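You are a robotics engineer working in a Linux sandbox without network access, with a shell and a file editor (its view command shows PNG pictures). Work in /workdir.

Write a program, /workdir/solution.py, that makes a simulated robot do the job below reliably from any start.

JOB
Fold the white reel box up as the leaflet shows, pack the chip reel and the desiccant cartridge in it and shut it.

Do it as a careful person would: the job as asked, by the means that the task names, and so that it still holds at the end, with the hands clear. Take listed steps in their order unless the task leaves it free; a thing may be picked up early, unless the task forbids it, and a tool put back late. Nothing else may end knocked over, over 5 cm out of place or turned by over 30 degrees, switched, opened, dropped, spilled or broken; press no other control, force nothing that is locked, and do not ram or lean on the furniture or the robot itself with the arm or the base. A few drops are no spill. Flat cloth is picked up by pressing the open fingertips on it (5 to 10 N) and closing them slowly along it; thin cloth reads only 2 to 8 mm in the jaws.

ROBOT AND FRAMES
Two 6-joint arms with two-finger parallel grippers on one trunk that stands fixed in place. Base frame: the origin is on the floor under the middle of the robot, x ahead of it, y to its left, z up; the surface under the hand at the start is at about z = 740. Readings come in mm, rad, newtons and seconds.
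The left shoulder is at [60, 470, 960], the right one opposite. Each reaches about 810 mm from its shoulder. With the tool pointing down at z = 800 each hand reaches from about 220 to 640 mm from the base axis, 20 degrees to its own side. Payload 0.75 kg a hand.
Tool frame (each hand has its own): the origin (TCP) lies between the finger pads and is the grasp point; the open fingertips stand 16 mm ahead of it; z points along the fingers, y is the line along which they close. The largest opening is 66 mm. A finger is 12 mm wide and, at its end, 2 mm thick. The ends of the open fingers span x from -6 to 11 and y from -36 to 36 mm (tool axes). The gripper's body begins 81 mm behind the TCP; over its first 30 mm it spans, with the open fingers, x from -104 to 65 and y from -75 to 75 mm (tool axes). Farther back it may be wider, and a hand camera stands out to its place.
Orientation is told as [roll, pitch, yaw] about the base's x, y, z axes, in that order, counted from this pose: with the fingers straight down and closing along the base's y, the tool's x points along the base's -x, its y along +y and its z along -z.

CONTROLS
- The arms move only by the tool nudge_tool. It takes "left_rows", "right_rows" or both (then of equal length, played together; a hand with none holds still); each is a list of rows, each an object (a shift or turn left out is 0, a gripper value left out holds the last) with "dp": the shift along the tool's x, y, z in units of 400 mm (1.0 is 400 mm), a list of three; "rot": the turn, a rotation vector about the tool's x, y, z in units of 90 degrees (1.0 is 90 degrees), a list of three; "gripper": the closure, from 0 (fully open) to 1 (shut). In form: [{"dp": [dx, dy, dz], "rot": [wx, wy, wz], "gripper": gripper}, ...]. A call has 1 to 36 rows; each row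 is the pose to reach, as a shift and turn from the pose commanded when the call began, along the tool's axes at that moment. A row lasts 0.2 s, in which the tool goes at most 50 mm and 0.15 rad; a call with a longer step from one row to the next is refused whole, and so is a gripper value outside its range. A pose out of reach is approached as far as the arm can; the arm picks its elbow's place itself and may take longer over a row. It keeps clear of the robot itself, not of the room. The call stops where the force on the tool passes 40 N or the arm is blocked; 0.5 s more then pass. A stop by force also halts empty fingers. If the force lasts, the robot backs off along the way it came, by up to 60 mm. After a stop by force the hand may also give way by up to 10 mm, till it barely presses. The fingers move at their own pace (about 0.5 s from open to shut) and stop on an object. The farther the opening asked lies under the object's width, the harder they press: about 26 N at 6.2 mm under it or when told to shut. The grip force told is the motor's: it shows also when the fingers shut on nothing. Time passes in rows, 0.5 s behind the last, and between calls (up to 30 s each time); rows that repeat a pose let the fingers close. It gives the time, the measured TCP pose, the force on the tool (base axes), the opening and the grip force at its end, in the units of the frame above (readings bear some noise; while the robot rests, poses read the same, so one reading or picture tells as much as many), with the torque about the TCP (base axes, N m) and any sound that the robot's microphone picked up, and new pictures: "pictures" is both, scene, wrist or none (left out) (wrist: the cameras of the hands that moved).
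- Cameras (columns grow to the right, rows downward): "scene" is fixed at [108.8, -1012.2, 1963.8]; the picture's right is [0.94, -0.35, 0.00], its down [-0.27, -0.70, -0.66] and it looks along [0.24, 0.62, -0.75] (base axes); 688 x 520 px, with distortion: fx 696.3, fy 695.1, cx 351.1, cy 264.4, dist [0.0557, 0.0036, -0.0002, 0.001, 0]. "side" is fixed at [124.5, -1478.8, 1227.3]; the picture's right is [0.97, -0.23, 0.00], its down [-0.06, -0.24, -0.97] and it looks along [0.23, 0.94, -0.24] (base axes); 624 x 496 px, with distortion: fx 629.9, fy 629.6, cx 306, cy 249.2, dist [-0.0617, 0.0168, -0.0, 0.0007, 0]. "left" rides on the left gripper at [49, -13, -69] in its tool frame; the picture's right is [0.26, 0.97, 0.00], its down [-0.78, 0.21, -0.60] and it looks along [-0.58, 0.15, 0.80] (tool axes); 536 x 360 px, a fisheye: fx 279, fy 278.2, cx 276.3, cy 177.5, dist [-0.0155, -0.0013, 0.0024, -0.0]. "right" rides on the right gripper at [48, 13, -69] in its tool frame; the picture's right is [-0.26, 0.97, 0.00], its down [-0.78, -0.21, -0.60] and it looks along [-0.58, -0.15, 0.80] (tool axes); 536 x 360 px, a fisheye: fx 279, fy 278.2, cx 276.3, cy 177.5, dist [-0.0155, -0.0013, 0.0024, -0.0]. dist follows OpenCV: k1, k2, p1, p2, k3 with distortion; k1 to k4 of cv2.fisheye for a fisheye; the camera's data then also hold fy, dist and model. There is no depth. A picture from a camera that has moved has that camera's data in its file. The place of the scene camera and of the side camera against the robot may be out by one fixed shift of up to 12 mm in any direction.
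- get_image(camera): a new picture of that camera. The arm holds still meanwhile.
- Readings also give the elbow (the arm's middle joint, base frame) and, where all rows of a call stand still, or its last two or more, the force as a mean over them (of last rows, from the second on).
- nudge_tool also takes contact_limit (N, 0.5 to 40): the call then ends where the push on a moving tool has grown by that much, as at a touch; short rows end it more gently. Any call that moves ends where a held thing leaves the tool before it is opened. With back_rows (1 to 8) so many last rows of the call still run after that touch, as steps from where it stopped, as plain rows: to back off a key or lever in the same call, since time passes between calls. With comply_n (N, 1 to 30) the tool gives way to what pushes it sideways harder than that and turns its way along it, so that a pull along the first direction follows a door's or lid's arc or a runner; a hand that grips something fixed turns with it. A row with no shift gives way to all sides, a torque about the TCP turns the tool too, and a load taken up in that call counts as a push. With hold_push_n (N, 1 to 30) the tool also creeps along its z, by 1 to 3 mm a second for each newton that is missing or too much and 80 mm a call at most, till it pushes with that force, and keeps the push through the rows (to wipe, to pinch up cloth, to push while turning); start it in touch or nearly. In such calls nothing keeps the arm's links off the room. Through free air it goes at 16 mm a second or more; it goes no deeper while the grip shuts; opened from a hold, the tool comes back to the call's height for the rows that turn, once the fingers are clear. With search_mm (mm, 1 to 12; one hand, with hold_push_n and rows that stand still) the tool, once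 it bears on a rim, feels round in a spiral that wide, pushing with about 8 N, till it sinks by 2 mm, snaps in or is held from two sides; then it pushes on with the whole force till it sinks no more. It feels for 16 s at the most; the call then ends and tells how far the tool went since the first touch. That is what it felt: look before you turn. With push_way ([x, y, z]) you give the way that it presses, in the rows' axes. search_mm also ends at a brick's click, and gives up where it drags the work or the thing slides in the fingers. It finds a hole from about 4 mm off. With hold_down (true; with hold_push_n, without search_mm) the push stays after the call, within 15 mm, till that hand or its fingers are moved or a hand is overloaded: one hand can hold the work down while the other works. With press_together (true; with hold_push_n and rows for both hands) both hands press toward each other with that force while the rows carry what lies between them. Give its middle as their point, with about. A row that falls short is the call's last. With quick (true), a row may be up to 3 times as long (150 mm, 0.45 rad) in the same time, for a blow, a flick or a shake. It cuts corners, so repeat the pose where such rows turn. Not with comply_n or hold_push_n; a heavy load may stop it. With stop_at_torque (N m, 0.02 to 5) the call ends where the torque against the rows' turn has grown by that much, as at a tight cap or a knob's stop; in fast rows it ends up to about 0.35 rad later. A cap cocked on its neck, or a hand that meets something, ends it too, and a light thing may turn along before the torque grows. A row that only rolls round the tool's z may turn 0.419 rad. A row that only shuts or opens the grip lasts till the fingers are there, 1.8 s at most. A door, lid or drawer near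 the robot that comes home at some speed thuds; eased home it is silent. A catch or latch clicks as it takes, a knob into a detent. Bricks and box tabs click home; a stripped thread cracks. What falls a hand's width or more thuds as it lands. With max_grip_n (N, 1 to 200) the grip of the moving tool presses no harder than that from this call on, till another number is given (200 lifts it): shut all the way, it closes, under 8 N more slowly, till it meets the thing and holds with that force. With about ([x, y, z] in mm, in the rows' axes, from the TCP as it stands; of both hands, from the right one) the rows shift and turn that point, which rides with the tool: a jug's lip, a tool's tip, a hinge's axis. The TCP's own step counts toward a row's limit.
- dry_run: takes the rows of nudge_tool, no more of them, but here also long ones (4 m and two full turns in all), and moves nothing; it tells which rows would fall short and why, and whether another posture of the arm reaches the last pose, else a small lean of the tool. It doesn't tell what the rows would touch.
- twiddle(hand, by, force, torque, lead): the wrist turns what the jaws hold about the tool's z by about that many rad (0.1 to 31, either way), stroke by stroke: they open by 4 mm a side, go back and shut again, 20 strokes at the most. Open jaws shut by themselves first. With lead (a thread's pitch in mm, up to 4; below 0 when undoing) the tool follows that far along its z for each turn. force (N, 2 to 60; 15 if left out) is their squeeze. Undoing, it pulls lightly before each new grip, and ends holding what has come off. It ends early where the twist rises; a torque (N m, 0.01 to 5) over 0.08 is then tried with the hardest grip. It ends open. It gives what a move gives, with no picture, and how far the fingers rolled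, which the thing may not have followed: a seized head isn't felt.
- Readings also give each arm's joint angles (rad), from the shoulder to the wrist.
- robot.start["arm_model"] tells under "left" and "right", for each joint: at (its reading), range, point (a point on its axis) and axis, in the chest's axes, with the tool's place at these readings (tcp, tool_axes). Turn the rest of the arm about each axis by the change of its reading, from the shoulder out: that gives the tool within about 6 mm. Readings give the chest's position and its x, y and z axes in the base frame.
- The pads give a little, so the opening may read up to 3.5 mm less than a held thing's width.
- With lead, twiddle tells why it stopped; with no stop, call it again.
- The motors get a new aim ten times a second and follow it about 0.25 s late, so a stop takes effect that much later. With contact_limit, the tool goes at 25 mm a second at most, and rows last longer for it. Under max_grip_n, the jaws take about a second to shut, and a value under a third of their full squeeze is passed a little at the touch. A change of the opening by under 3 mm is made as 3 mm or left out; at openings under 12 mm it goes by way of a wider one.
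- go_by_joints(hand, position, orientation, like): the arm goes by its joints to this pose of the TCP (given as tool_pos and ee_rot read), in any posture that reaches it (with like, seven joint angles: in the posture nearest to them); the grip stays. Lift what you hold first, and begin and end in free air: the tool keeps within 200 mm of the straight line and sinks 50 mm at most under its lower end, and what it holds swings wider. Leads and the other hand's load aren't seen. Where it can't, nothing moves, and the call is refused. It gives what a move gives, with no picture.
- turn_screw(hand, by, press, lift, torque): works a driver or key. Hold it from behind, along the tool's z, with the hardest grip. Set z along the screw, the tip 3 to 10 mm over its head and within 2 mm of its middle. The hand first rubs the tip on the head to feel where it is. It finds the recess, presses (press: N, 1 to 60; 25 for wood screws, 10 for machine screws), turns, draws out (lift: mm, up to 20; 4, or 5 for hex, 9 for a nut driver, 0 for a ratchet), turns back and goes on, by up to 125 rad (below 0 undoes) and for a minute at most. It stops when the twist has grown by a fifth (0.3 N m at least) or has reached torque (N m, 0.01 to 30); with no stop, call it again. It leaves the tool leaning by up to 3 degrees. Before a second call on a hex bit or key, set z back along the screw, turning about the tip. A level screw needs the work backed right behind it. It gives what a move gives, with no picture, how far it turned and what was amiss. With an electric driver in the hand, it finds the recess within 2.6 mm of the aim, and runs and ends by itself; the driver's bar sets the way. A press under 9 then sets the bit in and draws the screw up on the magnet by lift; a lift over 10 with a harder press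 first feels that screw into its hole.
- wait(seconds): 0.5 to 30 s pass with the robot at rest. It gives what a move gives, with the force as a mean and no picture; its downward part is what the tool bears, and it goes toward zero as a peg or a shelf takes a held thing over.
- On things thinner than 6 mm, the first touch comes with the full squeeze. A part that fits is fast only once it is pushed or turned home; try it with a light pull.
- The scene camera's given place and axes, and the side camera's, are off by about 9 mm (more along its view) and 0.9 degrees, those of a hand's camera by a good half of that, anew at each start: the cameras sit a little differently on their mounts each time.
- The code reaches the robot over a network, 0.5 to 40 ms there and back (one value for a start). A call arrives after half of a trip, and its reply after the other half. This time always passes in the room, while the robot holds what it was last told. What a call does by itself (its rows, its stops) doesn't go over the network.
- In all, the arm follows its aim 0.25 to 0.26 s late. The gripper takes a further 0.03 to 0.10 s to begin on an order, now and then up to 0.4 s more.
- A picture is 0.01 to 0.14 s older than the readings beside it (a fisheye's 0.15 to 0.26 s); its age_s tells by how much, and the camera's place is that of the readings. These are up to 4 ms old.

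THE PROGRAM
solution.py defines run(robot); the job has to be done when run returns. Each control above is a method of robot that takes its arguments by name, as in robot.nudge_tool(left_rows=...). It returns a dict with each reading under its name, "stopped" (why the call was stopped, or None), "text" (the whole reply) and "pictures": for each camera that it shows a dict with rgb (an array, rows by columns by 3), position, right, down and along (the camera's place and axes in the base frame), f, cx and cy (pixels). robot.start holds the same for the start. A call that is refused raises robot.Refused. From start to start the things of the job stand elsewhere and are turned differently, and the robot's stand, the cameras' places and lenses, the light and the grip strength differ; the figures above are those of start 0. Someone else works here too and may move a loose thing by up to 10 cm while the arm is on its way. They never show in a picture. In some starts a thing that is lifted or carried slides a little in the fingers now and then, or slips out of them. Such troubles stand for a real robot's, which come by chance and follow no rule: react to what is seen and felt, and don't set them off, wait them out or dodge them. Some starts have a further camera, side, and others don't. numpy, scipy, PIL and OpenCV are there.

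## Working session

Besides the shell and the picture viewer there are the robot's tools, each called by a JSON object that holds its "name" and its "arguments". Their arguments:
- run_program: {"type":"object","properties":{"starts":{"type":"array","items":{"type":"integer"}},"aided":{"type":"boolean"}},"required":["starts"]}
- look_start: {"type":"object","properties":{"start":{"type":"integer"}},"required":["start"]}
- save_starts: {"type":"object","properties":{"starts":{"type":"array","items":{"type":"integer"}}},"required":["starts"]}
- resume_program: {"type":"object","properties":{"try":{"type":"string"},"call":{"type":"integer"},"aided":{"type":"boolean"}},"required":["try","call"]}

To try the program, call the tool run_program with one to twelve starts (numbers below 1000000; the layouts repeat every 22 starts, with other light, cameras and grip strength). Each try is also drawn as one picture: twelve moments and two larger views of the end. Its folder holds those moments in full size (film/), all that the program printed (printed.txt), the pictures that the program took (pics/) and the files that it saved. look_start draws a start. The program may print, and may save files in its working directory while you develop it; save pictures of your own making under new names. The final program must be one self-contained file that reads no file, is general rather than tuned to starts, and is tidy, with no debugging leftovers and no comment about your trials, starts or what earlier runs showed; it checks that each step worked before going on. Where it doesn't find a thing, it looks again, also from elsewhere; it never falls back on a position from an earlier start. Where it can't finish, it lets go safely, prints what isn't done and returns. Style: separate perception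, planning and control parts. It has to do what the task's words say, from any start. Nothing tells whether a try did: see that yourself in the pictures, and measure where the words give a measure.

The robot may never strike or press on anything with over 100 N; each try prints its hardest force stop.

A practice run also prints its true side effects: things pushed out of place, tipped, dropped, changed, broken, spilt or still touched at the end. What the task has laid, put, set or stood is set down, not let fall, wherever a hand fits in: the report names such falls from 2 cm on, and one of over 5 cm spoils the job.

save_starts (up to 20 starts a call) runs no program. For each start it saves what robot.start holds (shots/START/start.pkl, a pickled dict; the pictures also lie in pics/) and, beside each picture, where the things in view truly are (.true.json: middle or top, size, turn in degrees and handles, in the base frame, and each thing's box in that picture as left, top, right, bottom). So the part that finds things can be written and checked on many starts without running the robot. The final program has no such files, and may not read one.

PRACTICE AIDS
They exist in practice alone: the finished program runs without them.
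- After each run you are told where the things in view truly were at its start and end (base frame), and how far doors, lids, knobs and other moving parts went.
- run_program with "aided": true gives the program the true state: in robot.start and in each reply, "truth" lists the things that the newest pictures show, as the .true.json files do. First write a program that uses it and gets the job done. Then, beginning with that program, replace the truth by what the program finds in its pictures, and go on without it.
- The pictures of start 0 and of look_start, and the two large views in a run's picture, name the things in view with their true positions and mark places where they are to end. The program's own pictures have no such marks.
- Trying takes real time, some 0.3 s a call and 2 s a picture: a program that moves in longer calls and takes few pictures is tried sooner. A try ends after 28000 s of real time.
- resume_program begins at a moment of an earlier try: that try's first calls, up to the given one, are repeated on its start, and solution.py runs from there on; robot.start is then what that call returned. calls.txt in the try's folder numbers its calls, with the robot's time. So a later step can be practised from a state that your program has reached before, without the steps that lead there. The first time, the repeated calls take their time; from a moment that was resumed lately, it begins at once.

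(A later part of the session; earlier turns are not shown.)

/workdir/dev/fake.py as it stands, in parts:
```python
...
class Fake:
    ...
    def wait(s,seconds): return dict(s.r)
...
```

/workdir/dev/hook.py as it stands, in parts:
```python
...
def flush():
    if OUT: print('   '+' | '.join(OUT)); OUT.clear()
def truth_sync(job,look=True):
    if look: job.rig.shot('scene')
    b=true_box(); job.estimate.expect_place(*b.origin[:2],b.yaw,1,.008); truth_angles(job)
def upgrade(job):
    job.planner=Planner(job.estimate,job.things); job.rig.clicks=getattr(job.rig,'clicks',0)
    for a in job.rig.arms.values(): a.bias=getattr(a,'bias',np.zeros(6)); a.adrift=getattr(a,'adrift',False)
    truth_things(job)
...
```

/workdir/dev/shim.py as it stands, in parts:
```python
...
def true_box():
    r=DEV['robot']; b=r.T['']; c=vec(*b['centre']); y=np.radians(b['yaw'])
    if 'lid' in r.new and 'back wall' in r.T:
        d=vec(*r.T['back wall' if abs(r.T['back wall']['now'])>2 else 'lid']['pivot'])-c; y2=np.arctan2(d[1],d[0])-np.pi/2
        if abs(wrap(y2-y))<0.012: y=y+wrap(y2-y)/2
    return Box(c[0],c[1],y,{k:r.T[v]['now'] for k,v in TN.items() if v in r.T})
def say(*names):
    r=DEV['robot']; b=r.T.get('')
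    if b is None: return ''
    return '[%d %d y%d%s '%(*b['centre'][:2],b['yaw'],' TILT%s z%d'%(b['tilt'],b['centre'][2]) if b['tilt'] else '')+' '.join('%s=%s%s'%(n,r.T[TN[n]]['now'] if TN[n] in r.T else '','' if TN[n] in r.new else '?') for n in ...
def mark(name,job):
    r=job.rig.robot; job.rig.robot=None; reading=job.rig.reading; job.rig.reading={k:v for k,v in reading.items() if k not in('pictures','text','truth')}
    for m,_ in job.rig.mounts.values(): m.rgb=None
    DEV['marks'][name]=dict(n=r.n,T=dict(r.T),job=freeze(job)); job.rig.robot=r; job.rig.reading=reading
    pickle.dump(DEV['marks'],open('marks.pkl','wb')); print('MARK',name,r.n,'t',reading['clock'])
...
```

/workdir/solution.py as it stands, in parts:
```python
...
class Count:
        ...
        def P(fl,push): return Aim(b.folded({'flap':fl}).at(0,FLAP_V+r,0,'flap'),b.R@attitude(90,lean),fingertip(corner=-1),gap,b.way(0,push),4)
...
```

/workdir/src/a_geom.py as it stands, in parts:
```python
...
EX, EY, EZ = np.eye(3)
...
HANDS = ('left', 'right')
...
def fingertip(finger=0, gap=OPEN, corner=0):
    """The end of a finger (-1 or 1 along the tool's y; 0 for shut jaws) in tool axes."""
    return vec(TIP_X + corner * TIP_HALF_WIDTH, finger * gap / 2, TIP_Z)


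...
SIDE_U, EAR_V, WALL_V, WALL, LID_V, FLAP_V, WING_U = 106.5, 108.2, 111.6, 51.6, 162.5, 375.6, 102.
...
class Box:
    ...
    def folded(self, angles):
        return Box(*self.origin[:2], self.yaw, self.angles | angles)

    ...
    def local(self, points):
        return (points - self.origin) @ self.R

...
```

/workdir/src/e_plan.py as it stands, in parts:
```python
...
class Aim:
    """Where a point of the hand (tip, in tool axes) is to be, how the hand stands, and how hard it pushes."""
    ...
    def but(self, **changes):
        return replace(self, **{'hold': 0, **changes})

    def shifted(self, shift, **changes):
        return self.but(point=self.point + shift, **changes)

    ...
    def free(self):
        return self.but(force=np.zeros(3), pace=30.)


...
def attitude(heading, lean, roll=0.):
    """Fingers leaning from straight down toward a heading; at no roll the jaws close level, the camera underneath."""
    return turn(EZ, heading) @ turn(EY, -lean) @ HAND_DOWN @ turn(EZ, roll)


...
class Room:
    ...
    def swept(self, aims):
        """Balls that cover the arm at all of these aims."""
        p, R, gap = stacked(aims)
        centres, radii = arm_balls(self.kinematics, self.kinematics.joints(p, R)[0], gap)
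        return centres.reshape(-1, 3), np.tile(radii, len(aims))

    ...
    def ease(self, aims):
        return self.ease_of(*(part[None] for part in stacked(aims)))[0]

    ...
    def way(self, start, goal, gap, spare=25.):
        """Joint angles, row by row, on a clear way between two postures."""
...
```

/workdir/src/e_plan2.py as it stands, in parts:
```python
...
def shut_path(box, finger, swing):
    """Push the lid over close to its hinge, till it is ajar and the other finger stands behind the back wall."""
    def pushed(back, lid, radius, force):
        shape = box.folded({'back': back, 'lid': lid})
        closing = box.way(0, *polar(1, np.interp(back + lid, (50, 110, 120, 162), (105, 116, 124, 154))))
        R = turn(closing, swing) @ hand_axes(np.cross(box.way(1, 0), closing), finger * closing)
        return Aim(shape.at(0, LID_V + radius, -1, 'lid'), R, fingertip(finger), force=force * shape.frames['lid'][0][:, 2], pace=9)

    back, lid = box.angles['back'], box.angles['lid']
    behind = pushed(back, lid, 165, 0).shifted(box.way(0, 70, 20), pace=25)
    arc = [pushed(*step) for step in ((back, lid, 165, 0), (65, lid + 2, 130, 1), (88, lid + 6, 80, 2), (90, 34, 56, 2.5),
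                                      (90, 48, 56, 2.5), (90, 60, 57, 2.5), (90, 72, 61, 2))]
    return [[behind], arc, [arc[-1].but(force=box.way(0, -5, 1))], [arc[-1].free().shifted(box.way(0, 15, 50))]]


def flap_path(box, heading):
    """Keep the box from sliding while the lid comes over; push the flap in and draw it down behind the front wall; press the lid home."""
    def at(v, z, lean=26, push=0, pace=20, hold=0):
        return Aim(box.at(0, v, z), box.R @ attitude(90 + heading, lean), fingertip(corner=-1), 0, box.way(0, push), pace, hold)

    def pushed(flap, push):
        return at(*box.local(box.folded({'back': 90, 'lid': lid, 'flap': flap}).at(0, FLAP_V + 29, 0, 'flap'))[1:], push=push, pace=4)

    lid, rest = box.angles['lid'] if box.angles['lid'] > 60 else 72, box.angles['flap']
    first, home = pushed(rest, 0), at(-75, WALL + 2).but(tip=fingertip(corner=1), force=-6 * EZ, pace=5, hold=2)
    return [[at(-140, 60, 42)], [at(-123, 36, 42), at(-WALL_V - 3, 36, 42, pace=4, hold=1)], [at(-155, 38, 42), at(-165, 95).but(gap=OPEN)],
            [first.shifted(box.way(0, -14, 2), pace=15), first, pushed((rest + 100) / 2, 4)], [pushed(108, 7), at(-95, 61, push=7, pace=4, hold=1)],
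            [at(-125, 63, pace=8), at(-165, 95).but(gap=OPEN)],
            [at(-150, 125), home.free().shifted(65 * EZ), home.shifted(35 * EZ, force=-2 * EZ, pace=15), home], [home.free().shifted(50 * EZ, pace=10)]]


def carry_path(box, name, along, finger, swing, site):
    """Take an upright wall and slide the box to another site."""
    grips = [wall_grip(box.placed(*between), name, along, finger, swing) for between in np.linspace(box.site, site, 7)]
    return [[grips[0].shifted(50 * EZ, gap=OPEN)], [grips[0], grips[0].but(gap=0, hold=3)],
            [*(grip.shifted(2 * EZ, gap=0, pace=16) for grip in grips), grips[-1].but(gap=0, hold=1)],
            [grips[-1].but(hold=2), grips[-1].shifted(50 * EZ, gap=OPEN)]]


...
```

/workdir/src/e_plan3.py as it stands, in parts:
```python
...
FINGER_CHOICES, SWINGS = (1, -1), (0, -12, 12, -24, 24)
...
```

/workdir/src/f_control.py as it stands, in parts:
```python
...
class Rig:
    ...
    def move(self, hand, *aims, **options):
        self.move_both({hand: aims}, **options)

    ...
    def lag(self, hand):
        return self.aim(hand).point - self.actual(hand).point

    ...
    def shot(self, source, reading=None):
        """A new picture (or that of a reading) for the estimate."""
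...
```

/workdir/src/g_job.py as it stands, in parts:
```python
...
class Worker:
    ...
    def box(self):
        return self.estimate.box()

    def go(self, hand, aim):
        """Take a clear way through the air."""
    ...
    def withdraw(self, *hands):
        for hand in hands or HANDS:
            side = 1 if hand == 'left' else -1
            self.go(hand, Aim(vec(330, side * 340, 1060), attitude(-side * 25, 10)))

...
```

```bash
cd /workdir && cat dev/shim.py dev/pre.py dev/hook.py dev/x1.py dev/lib.py dev/grid.py dev/fake.py
```

```text
import pickle, base64, traceback
np.set_printoptions(suppress=True, precision=1, linewidth=200)
class Count:
    def __init__(s,robot,n=0): s._r=robot; s.n=n; s.start=robot.start; s.Refused=robot.Refused; s.T={}; s.new=set(); s.note(robot.start)
    def note(s,r):
        s.new=set()
        for t in r.get('truth',[]): n=t['name'].replace('white reel box','').strip(); s.T[n]=t; s.new.add(n)
        return r
    def __getattr__(s,k):
        f=getattr(s._r,k)
        def call(**a):
            s.n+=1; r=f(**a); open('texts.txt','a').write('#%d %s %s\n%s\n'%(s.n,k,{x:len(v) if isinstance(v,list) else v for x,v in a.items()},r.get('text','')[:900])); return s.note(r)
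        return call
TN={'side+':'right side','side-':'left side','back ear+':'right back ear','back ear-':'left back ear','front ear+':'right front ear','front ear-':'left front ear','front':'front wall','top':'wall top','inner':'inner wall','back':'back wall','lid':'lid','wing+':'right lid wing','wing-':'left lid wing','flap':'lid flap'}
DEV=dict(marks={},shots=[],log=[])
def true_box():
    r=DEV['robot']; b=r.T['']; c=vec(*b['centre']); y=np.radians(b['yaw'])
    if 'lid' in r.new and 'back wall' in r.T:
        d=vec(*r.T['back wall' if abs(r.T['back wall']['now'])>2 else 'lid']['pivot'])-c; y2=np.arctan2(d[1],d[0])-np.pi/2
        if abs(wrap(y2-y))<0.012: y=y+wrap(y2-y)/2
    return Box(c[0],c[1],y,{k:r.T[v]['now'] for k,v in TN.items() if v in r.T})
def say(*names):
    r=DEV['robot']; b=r.T.get('')
    if b is None: return ''
    return '[%d %d y%d%s '%(*b['centre'][:2],b['yaw'],' TILT%s z%d'%(b['tilt'],b['centre'][2]) if b['tilt'] else '')+' '.join('%s=%s%s'%(n,r.T[TN[n]]['now'] if TN[n] in r.T else '','' if TN[n] in r.new else '?') for n in names)+']'
def mark(name,job):
    r=job.rig.robot; job.rig.robot=None; reading=job.rig.reading; job.rig.reading={k:v for k,v in reading.items() if k not in('pictures','text','truth')}
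    for m,_ in job.rig.mounts.values(): m.rgb=None
    DEV['marks'][name]=dict(n=r.n,T=dict(r.T),job=freeze(job)); job.rig.robot=r; job.rig.reading=reading
    pickle.dump(DEV['marks'],open('marks.pkl','wb')); print('MARK',name,r.n,'t',reading['clock'])
def freeze(o):
    if type(o).__name__ in globals() and hasattr(o,'__dict__') and type(o) is globals()[type(o).__name__]: return ('@obj',type(o).__name__,id(o),freeze(o.__dict__))
    if isinstance(o,dict): return {k:freeze(v) for k,v in o.items()}
    if isinstance(o,(list,tuple)): return type(o)(freeze(v) for v in o)
    return o.copy() if isinstance(o,np.ndarray) else o
def thaw(o,memo):
    if isinstance(o,tuple) and len(o)==4 and isinstance(o[0],str) and o[0]=='@obj':
        if o[2] not in memo: memo[o[2]]=object.__new__(globals()[o[1]]); memo[o[2]].__dict__.update(thaw(o[3],memo))
        return memo[o[2]]
    if isinstance(o,dict): return {k:thaw(v,memo) for k,v in o.items()}
    if isinstance(o,(list,tuple)): return type(o)(thaw(v,memo) for v in o)
    return o
_play0=Rig._play
def _play(s,commands,options):
    _play0(s,commands,options)
    for h in commands:
        a=s.arms[h]; DEV['log'].append(dict(h=h,cmd=a.command.copy(),q=a.q.copy(),rub=a.rub.copy(),meas=s.joints(h),force=a.aim.force,z=a.aim.point[2],F=s.reading[h+'_ft_force'],M=s.reading[h+'_moment'],n=s.robot.n))
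Rig._play=_play
_shot0=Rig.shot
def _shot(s,source,reading=None):
    sh=_shot0(s,source,reading); r=s.robot; cam=dict(sh.camera.__dict__); cam['rgb']=cv2.imencode('.png',cam['rgb'])[1]
    tb=true_box() if '' in r.T else None
    DEV['shots'].append(dict(n=r.n,source=source,cam=cam,q=sh.q,x=s.estimate.x.copy(),P=s.estimate.P.copy(),T={k:v for k,v in r.T.items()},new=set(r.new),true=tb and (tb.origin,tb.yaw,tb.angles))); return sh
Rig.shot=_shot
def run(robot):
    st=pickle.loads(base64.b64decode(STATE)) if 'STATE' in globals() else None
    r=DEV['robot']=Count(robot,st['n'] if st else 0); job=None
    if st:
        r.T={**st['T'],**r.T}; job=thaw(st['job'],{}); job.rig.robot=r; job.rig.reading=robot.start
    try: trial(r,job)
    except Exception: print(' < '.join('%s:%d'%(f.name,f.lineno) for f in traceback.extract_tb(__import__('sys').exc_info()[2])[:0:-1] if f.name[0]!='_'),traceback.format_exc().splitlines()[-1][:200])
    pickle.dump((DEV['shots'],DEV['log']),open('rec.pkl','wb'))
def truth_things(job):
    T=DEV['robot'].T
    if 'chip reel' in T:
        t=T['chip reel']; job.things['reel']=Block(vec(*t['centre'][:2],833),turn(EZ,t['yaw']),vec(92,35,95))
    t=T.get('box leaflet',dict(centre=[779,118,873],yaw=-95)); job.things['leaflet']=Block(vec(*t['centre']),turn(EZ,t['yaw']+90)@turn(EY,-54),vec(166,212,5))
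def truth_angles(job,spread=1.):
    b=true_box()
    for k,v in b.angles.items():
        if TN[k] in DEV['robot'].new: job.estimate.expect_angle(k,v,spread if v else .1)
def setup(robot):
    job=Worker(robot); b=true_box(); job.estimate.expect_place(*b.origin[:2],b.yaw,1,.005); truth_things(job)
    for h in HANDS: job.rig.synchronise(h,20); job.rig.shot(h)
    for h in HANDS: job.go(h,job.rest_aim(h))
    for h,sg in(('left',1),('right',-1)):
        for u,v,z,az,lean,roll in((0,sg*60,150,-sg*50,10,sg*50),(-70,sg*80,80,-sg*90,15,0),(40,sg*80,70,-sg*60,35,90*sg),(-40,sg*40,70,-sg*60,30,-60*sg)):
            try: job.go(h,Aim(job.box.at(u,v,z),attitude(az,lean,roll),hold=1))
            except Failure as e: print(h,e); continue
            f=job.look(h); print(h[0],f and '%.2f'%f.share(),end=' ')
        job.go(h,job.rest_aim(h))
    print('est',job.estimate.x[28:30],np.degrees(job.estimate.x[30:31]),say()); mark('cal',job); return job
WATCH=[]; OUT=[]
def flush():
    if OUT: print('   '+' | '.join(OUT)); OUT.clear()
def truth_sync(job,look=True):
    if look: job.rig.shot('scene')
    b=true_box(); job.estimate.expect_place(*b.origin[:2],b.yaw,1,.008); truth_angles(job)
def upgrade(job):
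    job.planner=Planner(job.estimate,job.things); job.rig.clicks=getattr(job.rig,'clicks',0)
    for a in job.rig.arms.values(): a.bias=getattr(a,'bias',np.zeros(6)); a.adrift=getattr(a,'adrift',False)
    truth_things(job)
_move0=Rig.move
def _move(s,hand,*aims,**o):
    try: _move0(s,hand,*aims,**o)
    finally:
        if WATCH and hand==WATCH[0]:
            T=s.robot.T; R=s.estimate.box().R; t=T['']['tilt']
            OUT.append('(%.0f,%.0f,%.0f)'%tuple(-s.lag(hand)@R)+'/'.join('%.0f'%T[TN[n]]['now'] if TN[n] in s.robot.new else '?' for n in WATCH[1:])+(' t%d'%t if t else '')+(' g%.0f'%s.width(hand) if 3<s.width(hand)<64 else ''))
Rig.move=_move
_note0=Count.note
def _note(s,r):
    import re
    t=r.get('text','') if hasattr(r,'get') else ''
    for m in re.findall(r'[^.\n]*(?:click|thud|crack|short|held thing)[^.;\n]*',t): OUT.append('<'+m.strip()[-90:]+'>')
    return _note0(s,r)
Count.note=_note
_plan0=Planner.plan
def _plan(s,*a,**k):
    p=_plan0(s,*a,**k); OUT.append('%.2f %s %s'%(p.ease,p.hand,p.way and ' '.join('%s%s'%(k[0],v) for k,v in p.way.path.keywords.items() if k not in('pinned','top','share','final')))); WATCH[:]=[p.hand]+DEV.get('watch',[]); return p
Planner.plan=_plan
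_end0=Worker.end
def _end(s,hand): WATCH.clear(); _end0(s,hand)
Worker.end=_end
def _locate(s,hand):
    s.rig.shot(hand); e=s.box; truth_sync(s,False); d=e.local(s.box.origin)
    if np.abs(d).max()>2.5: OUT.append('pinshift %.0f,%.0f'%(d[0],d[1]))
Worker.locate=_locate
def do(job,skill,*args,watch=None):
    names=watch or [a for a in args if isinstance(a,str)]; DEV['watch']=names
    try: getattr(job,skill)(*args)
    finally: WATCH.clear(); truth_sync(job); print(skill,say(*names),'n%d'%DEV['robot'].n); flush()

_wait0=Rig.wait
def _wait(s,t):
    _wait0(s,t)
    if WATCH: OUT.append('w'+'/'.join('%.0f'%s.robot.T[TN[n]]['now'] if TN[n] in s.robot.new else '?' for n in WATCH[1:]))
Rig.wait=_wait
def trial(robot,job):
    upgrade(job); rig=job.rig
    for gap,lean,r in ((0,26,29),(50,26,29),(50,26,35),(50,50,32)):
        truth_sync(job); b=job.box; rest=b.angles['flap']; print('V',gap,lean,r,say('back','lid','flap'))
        def P(fl,push): return Aim(b.folded({'flap':fl}).at(0,FLAP_V+r,0,'flap'),b.R@attitude(90,lean),fingertip(corner=-1),gap,b.way(0,push),4)
        rig.move('right',P(rest,0).shifted(b.way(0,-30,4),pace=15),P(rest,0).shifted(b.way(0,-10,2),pace=15)); o=[]
        for fl in (rest+10,80,88,96,104):
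            rig.move('right',P(fl,(fl-rest)/7)); rig.shot('scene'); t=true_box(); p=rig.actual('right').point
            R,c=t.frames['flap']; l=(p-c)@R
            o.append('%.0f/%.0f/%.0f r%.0f d%.1f F%.0f'%(t.angles['back'],t.angles['lid']+t.angles['back'],t.angles['flap'],l[1]-FLAP_V,l[2],rig.reading['right_ft_force'][1]))
            if t.angles['lid']+t.angles['back']>169: break
        print('  ',' | '.join(o)); rig.move('right',P(rest,0).shifted(b.way(0,-30,4),pace=8))
import pickle,json,time,sys,glob,os
for f in sorted(glob.glob('/workdir/src/[a-y]_*.py')): exec(compile(open(f).read(),f,'exec'))
np.set_printoptions(precision=1,suppress=True,linewidth=200)
def load_start(s):
    d=pickle.load(open(f'/workdir/shots/{s}/start.pkl','rb')); T={}
    for c in d['pictures']:
        for t in json.load(open(f'/workdir/shots/{s}/pics/000_{c}.true.json'))['things']: T[t['name']]=t
    return d,T
def overlay(est,shot,scale=1.5,x=None):
    cam,_=est.camera(shot,x); e=Edges(est.box(x),cam); off,found,cov=e.measure(cam,shot.tones,3); im=cv2.resize(cam.rgb[...,::-1],None,fx=scale,fy=scale)
    for p,o,f,c in zip(e.uv,off,found,cov): cv2.circle(im,tuple(int(v) for v in (p+.5)*scale),1+int(scale>1.6),(128,128,128) if c else (0,200,0) if f and abs(o)<1.5 else (0,0,255) if f else (255,0,255),-1)
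    return im
def sheet(ims,cols,name='a'):
    H=max(i.shape[0] for i in ims); W=max(i.shape[1] for i in ims); S=np.zeros((H*-(-len(ims)//cols),W*cols,3),np.uint8)
    for k,i in enumerate(ims): S[k//cols*H:k//cols*H+i.shape[0],k%cols*W:k%cols*W+i.shape[1]]=i
    cv2.imwrite(f'/workdir/v/{name}.png',S)
def load_rec(run):
    S,L=pickle.load(open(f'/workdir/runs/{run}/rec.pkl','rb')); out=[]
    for s in S:
        cam=object.__new__(Camera); cam.__dict__.update(s['cam']); cam.rgb=cv2.imdecode(s['cam']['rgb'],1)
        est=Estimate(); est.x,est.P=s['x'].copy(),s['P'].copy(); s['est']=est; s['shot']=Shot(s['source'],cam,s['q']); out.append(s)
    return out
import os; os.environ['OMP_NUM_THREADS']=os.environ['OPENBLAS_NUM_THREADS']='1'
exec(open('/workdir/dev/lib.py').read())
S={'side+':90,'side-':90}; EA={n:85 for n in HINGES if 'ear' in n}; TR={**S,**EA,'front':90,'top':85,'inner':95}; WG={**TR,'wing+':85,'wing-':85}
STEPS={'roll+':({},lambda:roll_ways('side+')),'roll-':({},lambda:roll_ways('side-')),'fold+':({'side+':9},lambda:fold_ways('side+',148)),'fold-':({'side-':9},lambda:fold_ways('side-',148)),
'tilt+':({'side-':90},lambda:tilt_ways('side+')),'tilt-':({'side+':90},lambda:tilt_ways('side-')),
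'be+':(S,lambda:ear_ways('back ear+')),'be-':(S,lambda:ear_ways('back ear-')),'fe+':(S,lambda:ear_ways('front ear+')),'fe-':(S,lambda:ear_ways('front ear-')),
'tiltF':({**S,**EA},lambda:tilt_ways('front')),'curl':({**S,**EA,'front':9},lambda:front_ways(curl_path)),'tuck':({**S,**EA,'front':48,'top':38,'inner':2},lambda:front_ways(tuck_path)),
'tiltW+':(TR,lambda:tilt_ways('wing+')),'tiltW-':(TR,lambda:tilt_ways('wing-')),'foldW+':({**TR,'wing+':9},lambda:fold_ways('wing+',140)),'foldW-':({**TR,'wing-':9},lambda:fold_ways('wing-',140)),
'tiltL':(WG,lambda:tilt_ways('flap')),'foldL':({**WG,'flap':9},lambda:fold_ways('flap',155))}
def layout(n):
    _,T=load_start(n); th={}; t=T['chip reel']; th['reel']=Block(vec(*t['centre'][:2],833),turn(EZ,t['yaw']),vec(92,35,95))
    t=T.get('box leaflet',dict(centre=[779,118,873],yaw=-95)); th['leaflet']=Block(vec(*t['centre']),turn(EZ,t['yaw']+90)@turn(EY,-54),vec(166,212,5)); return th
def ev(a):
    site,names,things=a; pl=Planner(Estimate(),things)
    return {n:pl.plan(Box(site[0],site[1],np.radians(site[2]),STEPS[n][0]),STEPS[n][1]()).ease for n in names}
if __name__=='__main__':
    from multiprocessing import Pool
    names=sys.argv[2].split(',') if sys.argv[2]!='all' else list(STEPS); sites=list(product(*eval(sys.argv[3]))); t=time.time()
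    things=layout(int(sys.argv[4])) if len(sys.argv)>4 else {}
    with Pool(2) as p: R=p.map(ev,[(s,names,things) for s in sites],1)
    pickle.dump(dict(zip(sites,R)),open(f'/workdir/v/{sys.argv[1]}.pkl','wb')); print('%.0f s'%(time.time()-t),names)
    for s,r in sorted(zip(sites,R),key=lambda a:-min(a[1].values()))[:14]: print(s,' '.join('%5.2f'%max(v,-9) for v in r.values()))
# a stand-in robot without physics: checks that a trial runs and plans
import sys,pickle,json,types,os,time,numpy as np
src=open('/workdir/solution.py').read(); m=types.ModuleType('sol'); sys.modules['sol']=m; G=m.__dict__; exec(compile(src,'solution.py','exec'),G)
from scipy.spatial.transform import Rotation
os.chdir('/tmp')
class Fake:
    Refused=RuntimeError
    def __init__(s,k):
        s.start=pickle.load(open(f'/workdir/shots/{k}/start.pkl','rb')); T={}
        for c in s.start['pictures']:
            for t in json.load(open(f'/workdir/shots/{k}/pics/000_{c}.true.json'))['things']: T[t['name']]=t
        s.start['truth']=list(T.values()); s.start['text']=''
        if 'STATE' in G:
            st=pickle.loads(G['base64'].b64decode(G['STATE'])); s.start.update(G['thaw'](st['job'],{}).rig.reading); s.start['truth']=[]
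        s.r=dict(s.start); s.cmd={h:s.pose(h) for h in('left','right')}
    def pose(s,h): return np.array(s.r[h+'_tool_pos']),Rotation.from_euler('xyz',s.r[h+'_ee_rot']).as_matrix()@G['HAND_DOWN']
    def set(s,h,p,R):
        s.cmd[h]=p,R; a=G['DEV'].get('arms',{}).get(h)
        if a is not None: P=G['Posture'](h,a.q); p,R=P.p,P.R
        s.r[h+'_tool_pos']=p; s.r[h+'_ee_rot']=Rotation.from_matrix(R@G['HAND_DOWN']).as_euler('xyz')
    def go_by_joints(s,hand,position,orientation,like=None): s.set(hand,np.array(position),Rotation.from_euler('xyz',orientation).as_matrix()@G['HAND_DOWN']); return dict(s.r)
    def nudge_tool(s,**k):
        for h in('left','right'):
            if h+'_rows' in k:
                r=k[h+'_rows'][-1]; p,R=s.cmd[h]; s.set(h,p+R@r['dp']*400,R@Rotation.from_rotvec(np.array(r['rot'])*np.pi/2).as_matrix()); n=len(k[h+'_rows'])
                for r in k[h+'_rows']:
                    if 'gripper' in r: s.r[h+'_gripper_width']=66*(1-r['gripper'])
        s.r['clock']=round(s.r['clock']+.2*n+.5,1); return dict(s.r)
    def get_image(s,camera): return dict(s.r)
    def wait(s,seconds): return dict(s.r)
i0=G['Rig']._play
def play(s,c,o): G['DEV']['arms']=s.arms; i0(s,c,o)
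G['Rig']._play=play; G['Rig'].move=G['_move0']
G['Estimate'].update=lambda s,*a,**k:G['Fit'](np.zeros(99,int),np.ones(99,bool))
G['Rig'].shot=lambda s,*a,**k:None
G['truth_sync']=lambda *a,**k:None; G['say']=lambda *a:' '.join(a); G['DEV']['fake']=True
t=time.time(); G['run'](Fake(int(sys.argv[1]))); print('cpu %.0f s'%(time.time()-t))
```

```bash
cd /workdir && python3 - <<'E'
import re
s=open('src/e_plan2.py').read()
a=s.index('def flap_path'); b=s.index('def carry_path')
s=s[:a]+'''def flap_path(box, heading, lean=26.):
    """Keep the box from sliding while the lid comes over; push the flap in and draw it down behind the front wall; press the lid home."""
    def at(v, z, lean=lean, push=0, down=0, pace=20, hold=0):
        return Aim(box.at(0, v, z), box.R @ attitude(90 + heading, lean), fingertip(corner=-1), 50, box.way(0, push, -down), pace, hold)

    def pushed(flap):
        point = box.local(box.folded({'back': back, 'lid': lid, 'flap': flap}).at(0, FLAP_V + 31, 0, 'flap'))
        return at(*point[1:], push=(flap - rest) / 7, pace=3)

    (back, lid), rest = (box.angles['back'], box.angles['lid']) if box.angles['lid'] > 60 else (90, 72), box.angles['flap']
    first, home = pushed(rest), at(-75, WALL + 2).but(tip=fingertip(corner=1), force=-6 * EZ, pace=5, hold=2)
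    return [[at(-140, 60, 42)], [at(-123, 36, 42), at(-WALL_V - 3, 36, 42, pace=4, hold=1)], [at(-155, 38, 42), at(-165, 95)],
            [first.shifted(box.way(0, -14, 2), pace=15), first, *map(pushed, np.linspace(rest, 106, 5)[1:])],
            [at(-96, 57, push=6.5, down=2, pace=3, hold=1)],
            [at(-104, 58, push=2, down=2, pace=2), at(-125, 63, pace=8), at(-165, 95)],
            [at(-150, 125), home.free().shifted(65 * EZ), home.shifted(35 * EZ, force=-2 * EZ, pace=15), home], [home.free().shifted(50 * EZ, pace=10)]]


'''+s[b:]
open('src/e_plan2.py','w').write(s)
E
cat > dev/shut.py <<'E'
def shut(job):
    b=job.box; rig=job.rig; W=['back','lid','wing+','wing-','flap']
    def rep(t): rig.shot('scene'); print(t,say(*W),*('%s%s'%(h[0],(-rig.lag(h)@b.R).round(0)) for h in HANDS))
    room=job.planner.room('right')
    Q=flap_path(b,0); print('ease',room.ease(sum(Q,[])))
    room=job.planner.room('left',None,room.swept(sum(Q,[]))); P=max((shut_path(b,f,s) for f in (1,-1) for s in SWINGS),key=lambda p:room.ease(sum(p,[])))
    print('ease',room.ease(sum(P,[])),P[0][0].R[:,2])
    job.go('right',Q[0][0]); rig.move('right',*Q[1]); job.go('left',P[0][0])
    rig.move('left',*P[1]); rig.move('right',*Q[2]); rep('before'); rig.shot('right'); mark('ajar',job)
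    truth_sync(job); Q=flap_path(job.box,0)
    rig.move('right',*Q[3][:4]); rep('half'); rig.move('right',*Q[3][4:]); rep('in'); rig.shot('right')
    rig.move('right',*Q[4]); rep('down'); rig.shot('right')
    rig.move('right',*Q[5]); rep('off'); rig.move('left',*P[3]); rep('off2'); rig.shot('right')
    if true_box().angles['lid']<76: return flush()
    rig.move('right',*Q[6]); rep('home'); mark('home',job); rig.wait(5); rig.move('right',*Q[7]); job.withdraw(); rep('away')
    flush()
E
cat > dev/x1.py <<'E'
def trial(robot,job):
    upgrade(job); truth_sync(job); shut(job)
E
dev/mk "pre hook shut x1" 071_start17 site && python3 dev/fake.py 17 | tail -3
```

```text
call 313
off back lid wing+ wing- flap l[-0. -0. -0.] r[0. 0. 0.]
off2 back lid wing+ wing- flap l[-0. -0. -0.] r[0. 0. 0.]
cpu 0 s
```

{"name": "resume_program", "arguments": {"try": "071_start17", "call": 313, "aided": true}}

```text
start 17: the program ran to its end; ended at 815 s after 23 calls; force stops 0; side effects: ship box lid is still touched; picture: runs/077_start17/film.png
truly, at the start (base frame, mm): white reel box middle [413.0, 61.0, 741.0], turned -21.0 degrees; chip reel middle [626.0, -257.0, 835.0], turned 32.0 degrees; white reel box inside top [414.0, 63.0, 743.0], turned -21.0 degrees; desiccant cartridge middle [373.0, 518.0, 748.0], turned 145.0 degrees; white reel box left back ear middle [339.0, 236.0, 741.0], turned to 0.0 degrees (shut 90.0, open 0.0); white reel box back wall middle [462.0, 189.0, 741.0], turned to -0.0 degrees (shut 90.0, open 0.0); white reel box left side middle [290.0, 108.0, 741.0], turned to 0.0 degrees (shut 90.0, open 0.0); white reel box left lid wing middle [396.0, 360.0, 741.0], turned to 0.0 degrees (shut 90.0, open 0.0); white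 reel box lid middle [509.0, 312.0, 741.0], turned to 0.0 degrees (shut 90.0, open 0.0); white reel box right back ear middle [585.0, 142.0, 741.0], turned to 0.0 degrees (shut 90.0, open 0.0); white reel box right side middle [537.0, 14.0, 741.0], turned to 0.0 degrees (shut 90.0, open 0.0); white reel box left front ear middle [241.0, -20.0, 741.0], turned to -0.0 degrees (shut 90.0, open 0.0); white reel box right lid wing middle [625.0, 272.0, 741.0], turned to 0.0 degrees (shut 90.0, open 0.0); white reel box front wall middle [364.0, -67.0, 741.0], turned to -0.0 degrees (shut 90.0, open 0.0); white reel box lid flap middle [555.0, 432.0, 741.0], turned to 0.0 degrees (shut 90.0, open 0.0); white reel box wall top middle [354.0, -94.0, 741.0], turned to -0.0 degrees (shut 90.0, open 0.0)
truly, at the end (base frame, mm): white reel box middle [398.0, -17.0, 741.0], turned -3.0 degrees; chip reel middle [626.0, -257.0, 835.0], turned 32.0 degrees; white reel box inside top [398.0, -15.0, 743.0], turned -3.0 degrees; desiccant cartridge middle [373.0, 518.0, 748.0], turned 145.0 degrees; white reel box lid middle [400.0, 43.0, 873.0], turned to 56.4 degrees (shut 90.0, open 0.0); white reel box wall top middle [393.0, -125.0, 793.0], turned to 82.1 degrees (shut 90.0, open 0.0); white reel box back wall middle [403.0, 102.0, 766.0], turned to 72.6 degrees (shut 90.0, open 0.0); white reel box front wall middle [392.0, -128.0, 767.0], turned to 89.5 degrees (shut 90.0, open 0.0); white reel box inner wall middle [393.0, -121.0, 768.0], turned to 97.1 degrees (shut 90.0, open 0.0); white reel box right lid wing middle [500.0, 20.0, 863.0], turned to 94.2 degrees (shut 90.0, open 0.0); white reel box right back ear middle [481.0, 88.0, 767.0], turned to 88.7 degrees (shut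 90.0, open 0.0); white reel box left back ear middle [324.0, 96.0, 768.0], turned to 88.3 degrees (shut 90.0, open 0.0); white reel box left lid wing middle [296.0, 30.0, 863.0], turned to 86.0 degrees (shut 90.0, open 0.0); white reel box lid flap middle [396.0, -45.0, 951.0], turned to 62.8 degrees (shut 90.0, open 0.0); white reel box right side middle [504.0, -22.0, 767.0], turned to 90.2 degrees (shut 90.0, open 0.0); white reel box left side middle [291.0, -12.0, 767.0], turned to 88.9 degrees (shut 90.0, open 0.0)
truly, parts that move: white reel box left back ear turns from 90 (shut) to 0 (open) degrees: 0 at the start, 0 to 90.1 on the way, 88.3 at the end; white reel box back wall turns from 90 (shut) to 0 (open) degrees: -0 at the start, -0 to 90.5 on the way, 72.6 at the end; white reel box left side turns from 90 (shut) to 0 (open) degrees: 0 at the start, 0 to 88.9 on the way, 88.9 at the end; white reel box left lid wing turns from 90 (shut) to 0 (open) degrees: 0 at the start, 0 to 87.6 on the way, 86 at the end; white reel box lid turns from 90 (shut) to 0 (open) degrees: 0 at the start, 0 to 85 on the way, 56.4 at the end; white reel box right back ear turns from 90 (shut) to 0 (open) degrees: 0 at the start, 0 to 90 on the way, 88.7 at the end; white reel box right side turns from 90 (shut) to 0 (open) degrees: 0 at the start, 0 to 90.2 on the way, 90.2 at the end; white reel box left front ear turns from 90 (shut) to 0 (open) degrees: -0 at the start, -0 to -0 on the way, -0 at the end
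ease 0.6760581553215836
ease 1.0 [-0.2 -0.9 -0.3]
before [400 -14 y-2 back=90.5 lid=71.8 wing+=94.7 wing-=87.3 flap=58.4] l[ 3.  3. -2.] r[-1.  1.  1.]
MARK ajar 322 t 802.7
half [400 -14 y-3 back=89.4 lid=74.2 wing+=94.7 wing-=87.4 flap=84.4] l[ 1.  3. -2.] r[-0.  2.  3.]
in [400 -14 y-3 back=86.6 lid=77.4 wing+=94.7 wing-=87.4 flap=110.8] l[ 1.  3. -2.] r[1. 3. 2.]
down [400 -11 y-3 back=86.8 lid=85.0 wing+=94.2 wing-=87.6 flap=107.3] l[ 2.  5. -3.] r[-0.  2.  2.]
off [398 -16 y-3 back=86.2 lid=78.3 wing+=94.2 wing-=87.4 flap=62.9] l[-1.  2. -3.] r[1. 1. 1.]
off2 [398 -17 y-3 back=72.7 lid=56.4 wing+=94.2 wing-=86.0 flap=62.8] l[ 0.  1. -1.] r[1. 1. 1.]
```

```bash
cd /workdir && python3 - <<'E'
s=open('src/e_plan2.py').read()
old="    return [[behind], arc, [arc[-1].but(force=box.way(0, -5, 1))], [arc[-1].free().shifted(box.way(0, 15, 50))]]"
new="""    down = arc[-1].shifted(box.way(0, -2, -13), force=box.way(0, -1, -6), pace=3, hold=1)
    return [[behind], arc, [down], [arc[-1].free().shifted(box.way(0, 15, 50))]]"""
assert old in s
s=s.replace(old,new).replace("np.linspace(rest, 106, 5)","np.linspace(rest, 100, 5)")
open('src/e_plan2.py','w').write(s)
s=open('dev/shut.py').read()
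a=s.index("    rig.move('right',*Q[4])")
s=s[:a]+"""    rig.move('right',*Q[4]); rep('down'); rig.move('left',*P[2]); rep('held')
    rig.move('right',Q[5][0]); rep('off0'); rig.move('right',*Q[5][1:]); rep('off'); rig.shot('right')
    if true_box().angles['flap']<76: return flush()
    rig.move('right',*Q[6]); rep('home'); rig.move('left',*P[3]); rep('off2'); mark('home',job); rig.wait(15); rig.move('right',*Q[7]); job.withdraw(); rep('away')
    rig.wait(30); rep('late'); flush()
"""
open('dev/shut.py','w').write(s)
E
dev/mk "pre hook shut x1" 071_start17 site && python3 dev/fake.py 17 | tail -2
```

```text
call 313
off back lid wing+ wing- flap l[-0. -0. -0.] r[0. 0. 0.]
cpu 0 s
```

{"name": "resume_program", "arguments": {"try": "071_start17", "call": 313, "aided": true}}

```text
start 17: the program ran to its end; ended at 874 s after 35 calls; force stops 0; side effects: none; picture: runs/078_start17/film.png
truly, at the start (base frame, mm): white reel box middle [413.0, 61.0, 741.0], turned -21.0 degrees; chip reel middle [626.0, -257.0, 835.0], turned 32.0 degrees; white reel box inside top [414.0, 63.0, 743.0], turned -21.0 degrees; desiccant cartridge middle [373.0, 518.0, 748.0], turned 145.0 degrees; white reel box left back ear middle [339.0, 236.0, 741.0], turned to 0.0 degrees (shut 90.0, open 0.0); white reel box back wall middle [462.0, 189.0, 741.0], turned to -0.0 degrees (shut 90.0, open 0.0); white reel box left side middle [290.0, 108.0, 741.0], turned to 0.0 degrees (shut 90.0, open 0.0); white reel box left lid wing middle [396.0, 360.0, 741.0], turned to 0.0 degrees (shut 90.0, open 0.0); white reel box lid middle [509.0, 312.0, 741.0], turned to 0.0 degrees (shut 90.0, open 0.0); white reel box right back ear middle [585.0, 142.0,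 741.0], turned to 0.0 degrees (shut 90.0, open 0.0); white reel box right side middle [537.0, 14.0, 741.0], turned to 0.0 degrees (shut 90.0, open 0.0); white reel box left front ear middle [241.0, -20.0, 741.0], turned to -0.0 degrees (shut 90.0, open 0.0); white reel box right lid wing middle [625.0, 272.0, 741.0], turned to 0.0 degrees (shut 90.0, open 0.0); white reel box front wall middle [364.0, -67.0, 741.0], turned to -0.0 degrees (shut 90.0, open 0.0); white reel box lid flap middle [555.0, 432.0, 741.0], turned to 0.0 degrees (shut 90.0, open 0.0); white reel box wall top middle [354.0, -94.0, 741.0], turned to -0.0 degrees (shut 90.0, open 0.0)
truly, at the end (base frame, mm): white reel box middle [401.0, -15.0, 741.0], turned -3.0 degrees; chip reel middle [626.0, -257.0, 835.0], turned 32.0 degrees; white reel box inside top [401.0, -14.0, 743.0], turned -3.0 degrees; desiccant cartridge middle [373.0, 518.0, 748.0], turned 145.0 degrees; white reel box wall top middle [396.0, -124.0, 793.0], turned to 82.2 degrees (shut 90.0, open 0.0); white reel box front wall middle [396.0, -127.0, 767.0], turned to 89.5 degrees (shut 90.0, open 0.0); white reel box inner wall middle [396.0, -120.0, 768.0], turned to 96.9 degrees (shut 90.0, open 0.0); white reel box lid flap middle [397.0, -115.0, 765.0], turned to 85.7 degrees (shut 90.0, open 0.0); white reel box left back ear middle [328.0, 96.0, 767.0], turned to 89.5 degrees (shut 90.0, open 0.0); white reel box back wall middle [406.0, 97.0, 767.0], turned to 87.7 degrees (shut 90.0, open 0.0); white reel box right back ear middle [484.0, 90.0, 767.0], turned to 89.5 degrees (shut 90.0, open 0.0); white reel box lid middle [401.0, -8.0, 789.0], turned to 94.1 degrees (shut 90.0, open 0.0); reel holder middle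 [624.0, -258.0, 761.0], turned -58.0 degrees; white reel box left side middle [294.0, -11.0, 767.0], turned to 89.6 degrees (shut 90.0, open 0.0)
truly, parts that move: white reel box left back ear turns from 90 (shut) to 0 (open) degrees: 0 at the start, 0 to 90 on the way, 89.5 at the end; white reel box back wall turns from 90 (shut) to 0 (open) degrees: -0 at the start, -0 to 90.5 on the way, 87.7 at the end; white reel box left side turns from 90 (shut) to 0 (open) degrees: 0 at the start, 0 to 89.6 on the way, 89.6 at the end; white reel box left lid wing turns from 90 (shut) to 0 (open) degrees: 0 at the start, 0 to 88 on the way, 88 at the end; white reel box lid turns from 90 (shut) to 0 (open) degrees: 0 at the start, 0 to 94.1 on the way, 94.1 at the end; white reel box right back ear turns from 90 (shut) to 0 (open) degrees: 0 at the start, 0 to 90 on the way, 89.5 at the end; white reel box right side turns from 90 (shut) to 0 (open) degrees: 0 at the start, 0 to 90.2 on the way, 90.2 at the end; white reel box left front ear turns from 90 (shut) to 0 (open) degrees: -0 at the start, -0 to -0 on the way, -0 at the end
ease 0.6760581553215836
ease 1.0 [-0.2 -0.9 -0.3]
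before [401 -15 y-2 back=90.5 lid=71.9 wing+=94.7 wing-=87.3 flap=58.4] l[ 3.  3. -2.] r[-1.  1.  1.]
MARK ajar 322 t 802.8
half [401 -15 y-2 back=90.5 lid=71.8 wing+=94.7 wing-=87.3 flap=80.7] l[ 3.  3. -2.] r[ 1. -0.  2.]
in [401 -14 y-3 back=87.6 lid=76.2 wing+=94.7 wing-=87.4 flap=103.6] l[ 2.  3. -2.] r[2. 3. 4.]
down [401 -14 y-3 back=87.3 lid=79.0 wing+=94.7 wing-=87.4 flap=108.4] l[ 2.  3. -2.] r[-4.  5.  1.]
held [401 -13 y-3 back=90.2 lid=76.8 wing+=94.7 wing-=87.5 flap=110.1] l[4. 2. 7.] r[-4.  3. -1.]
off0 [401 -15 y-3 back=90.5 lid=78.3 wing+=94.7 wing-=87.5 flap=109.2] l[4. 2. 5.] r[-5.  7.  1.]
off [401 -15 y-3 back=89.1 lid=88.1 wing+=94.7 wing-=87.7 flap=91.2] l[ 4.  2. -4.] r[ 1.  0. -1.]
home [401 -15 y-3 back=88.5 lid=93.3 wing+=94.7 wing-=88.0 flap=86.7] l[ 1.  2. -6.] r[-3. -4. -5.]
off2 [401 -15 y-3 back=88.1 lid=93.7 wing+=94.7 wing-=88.0 flap=86.2] l[ 1.  1. -1.] r[-3. -3. -5.]
MARK home 341 t 820.4
away [401 -15 y-3 back=87.7 lid=94.1 wing+=94.6? wing-=88.0? flap=85.7] l[ 1.  1. -0.] r[-1.  3. -0.]
late [401 -15 y-3 back=87.7 lid=94.1 wing+=94.6? wing-=88.0? flap=85.7] l[ 1.  1. -0.] r[-1.  2. -0.]
```

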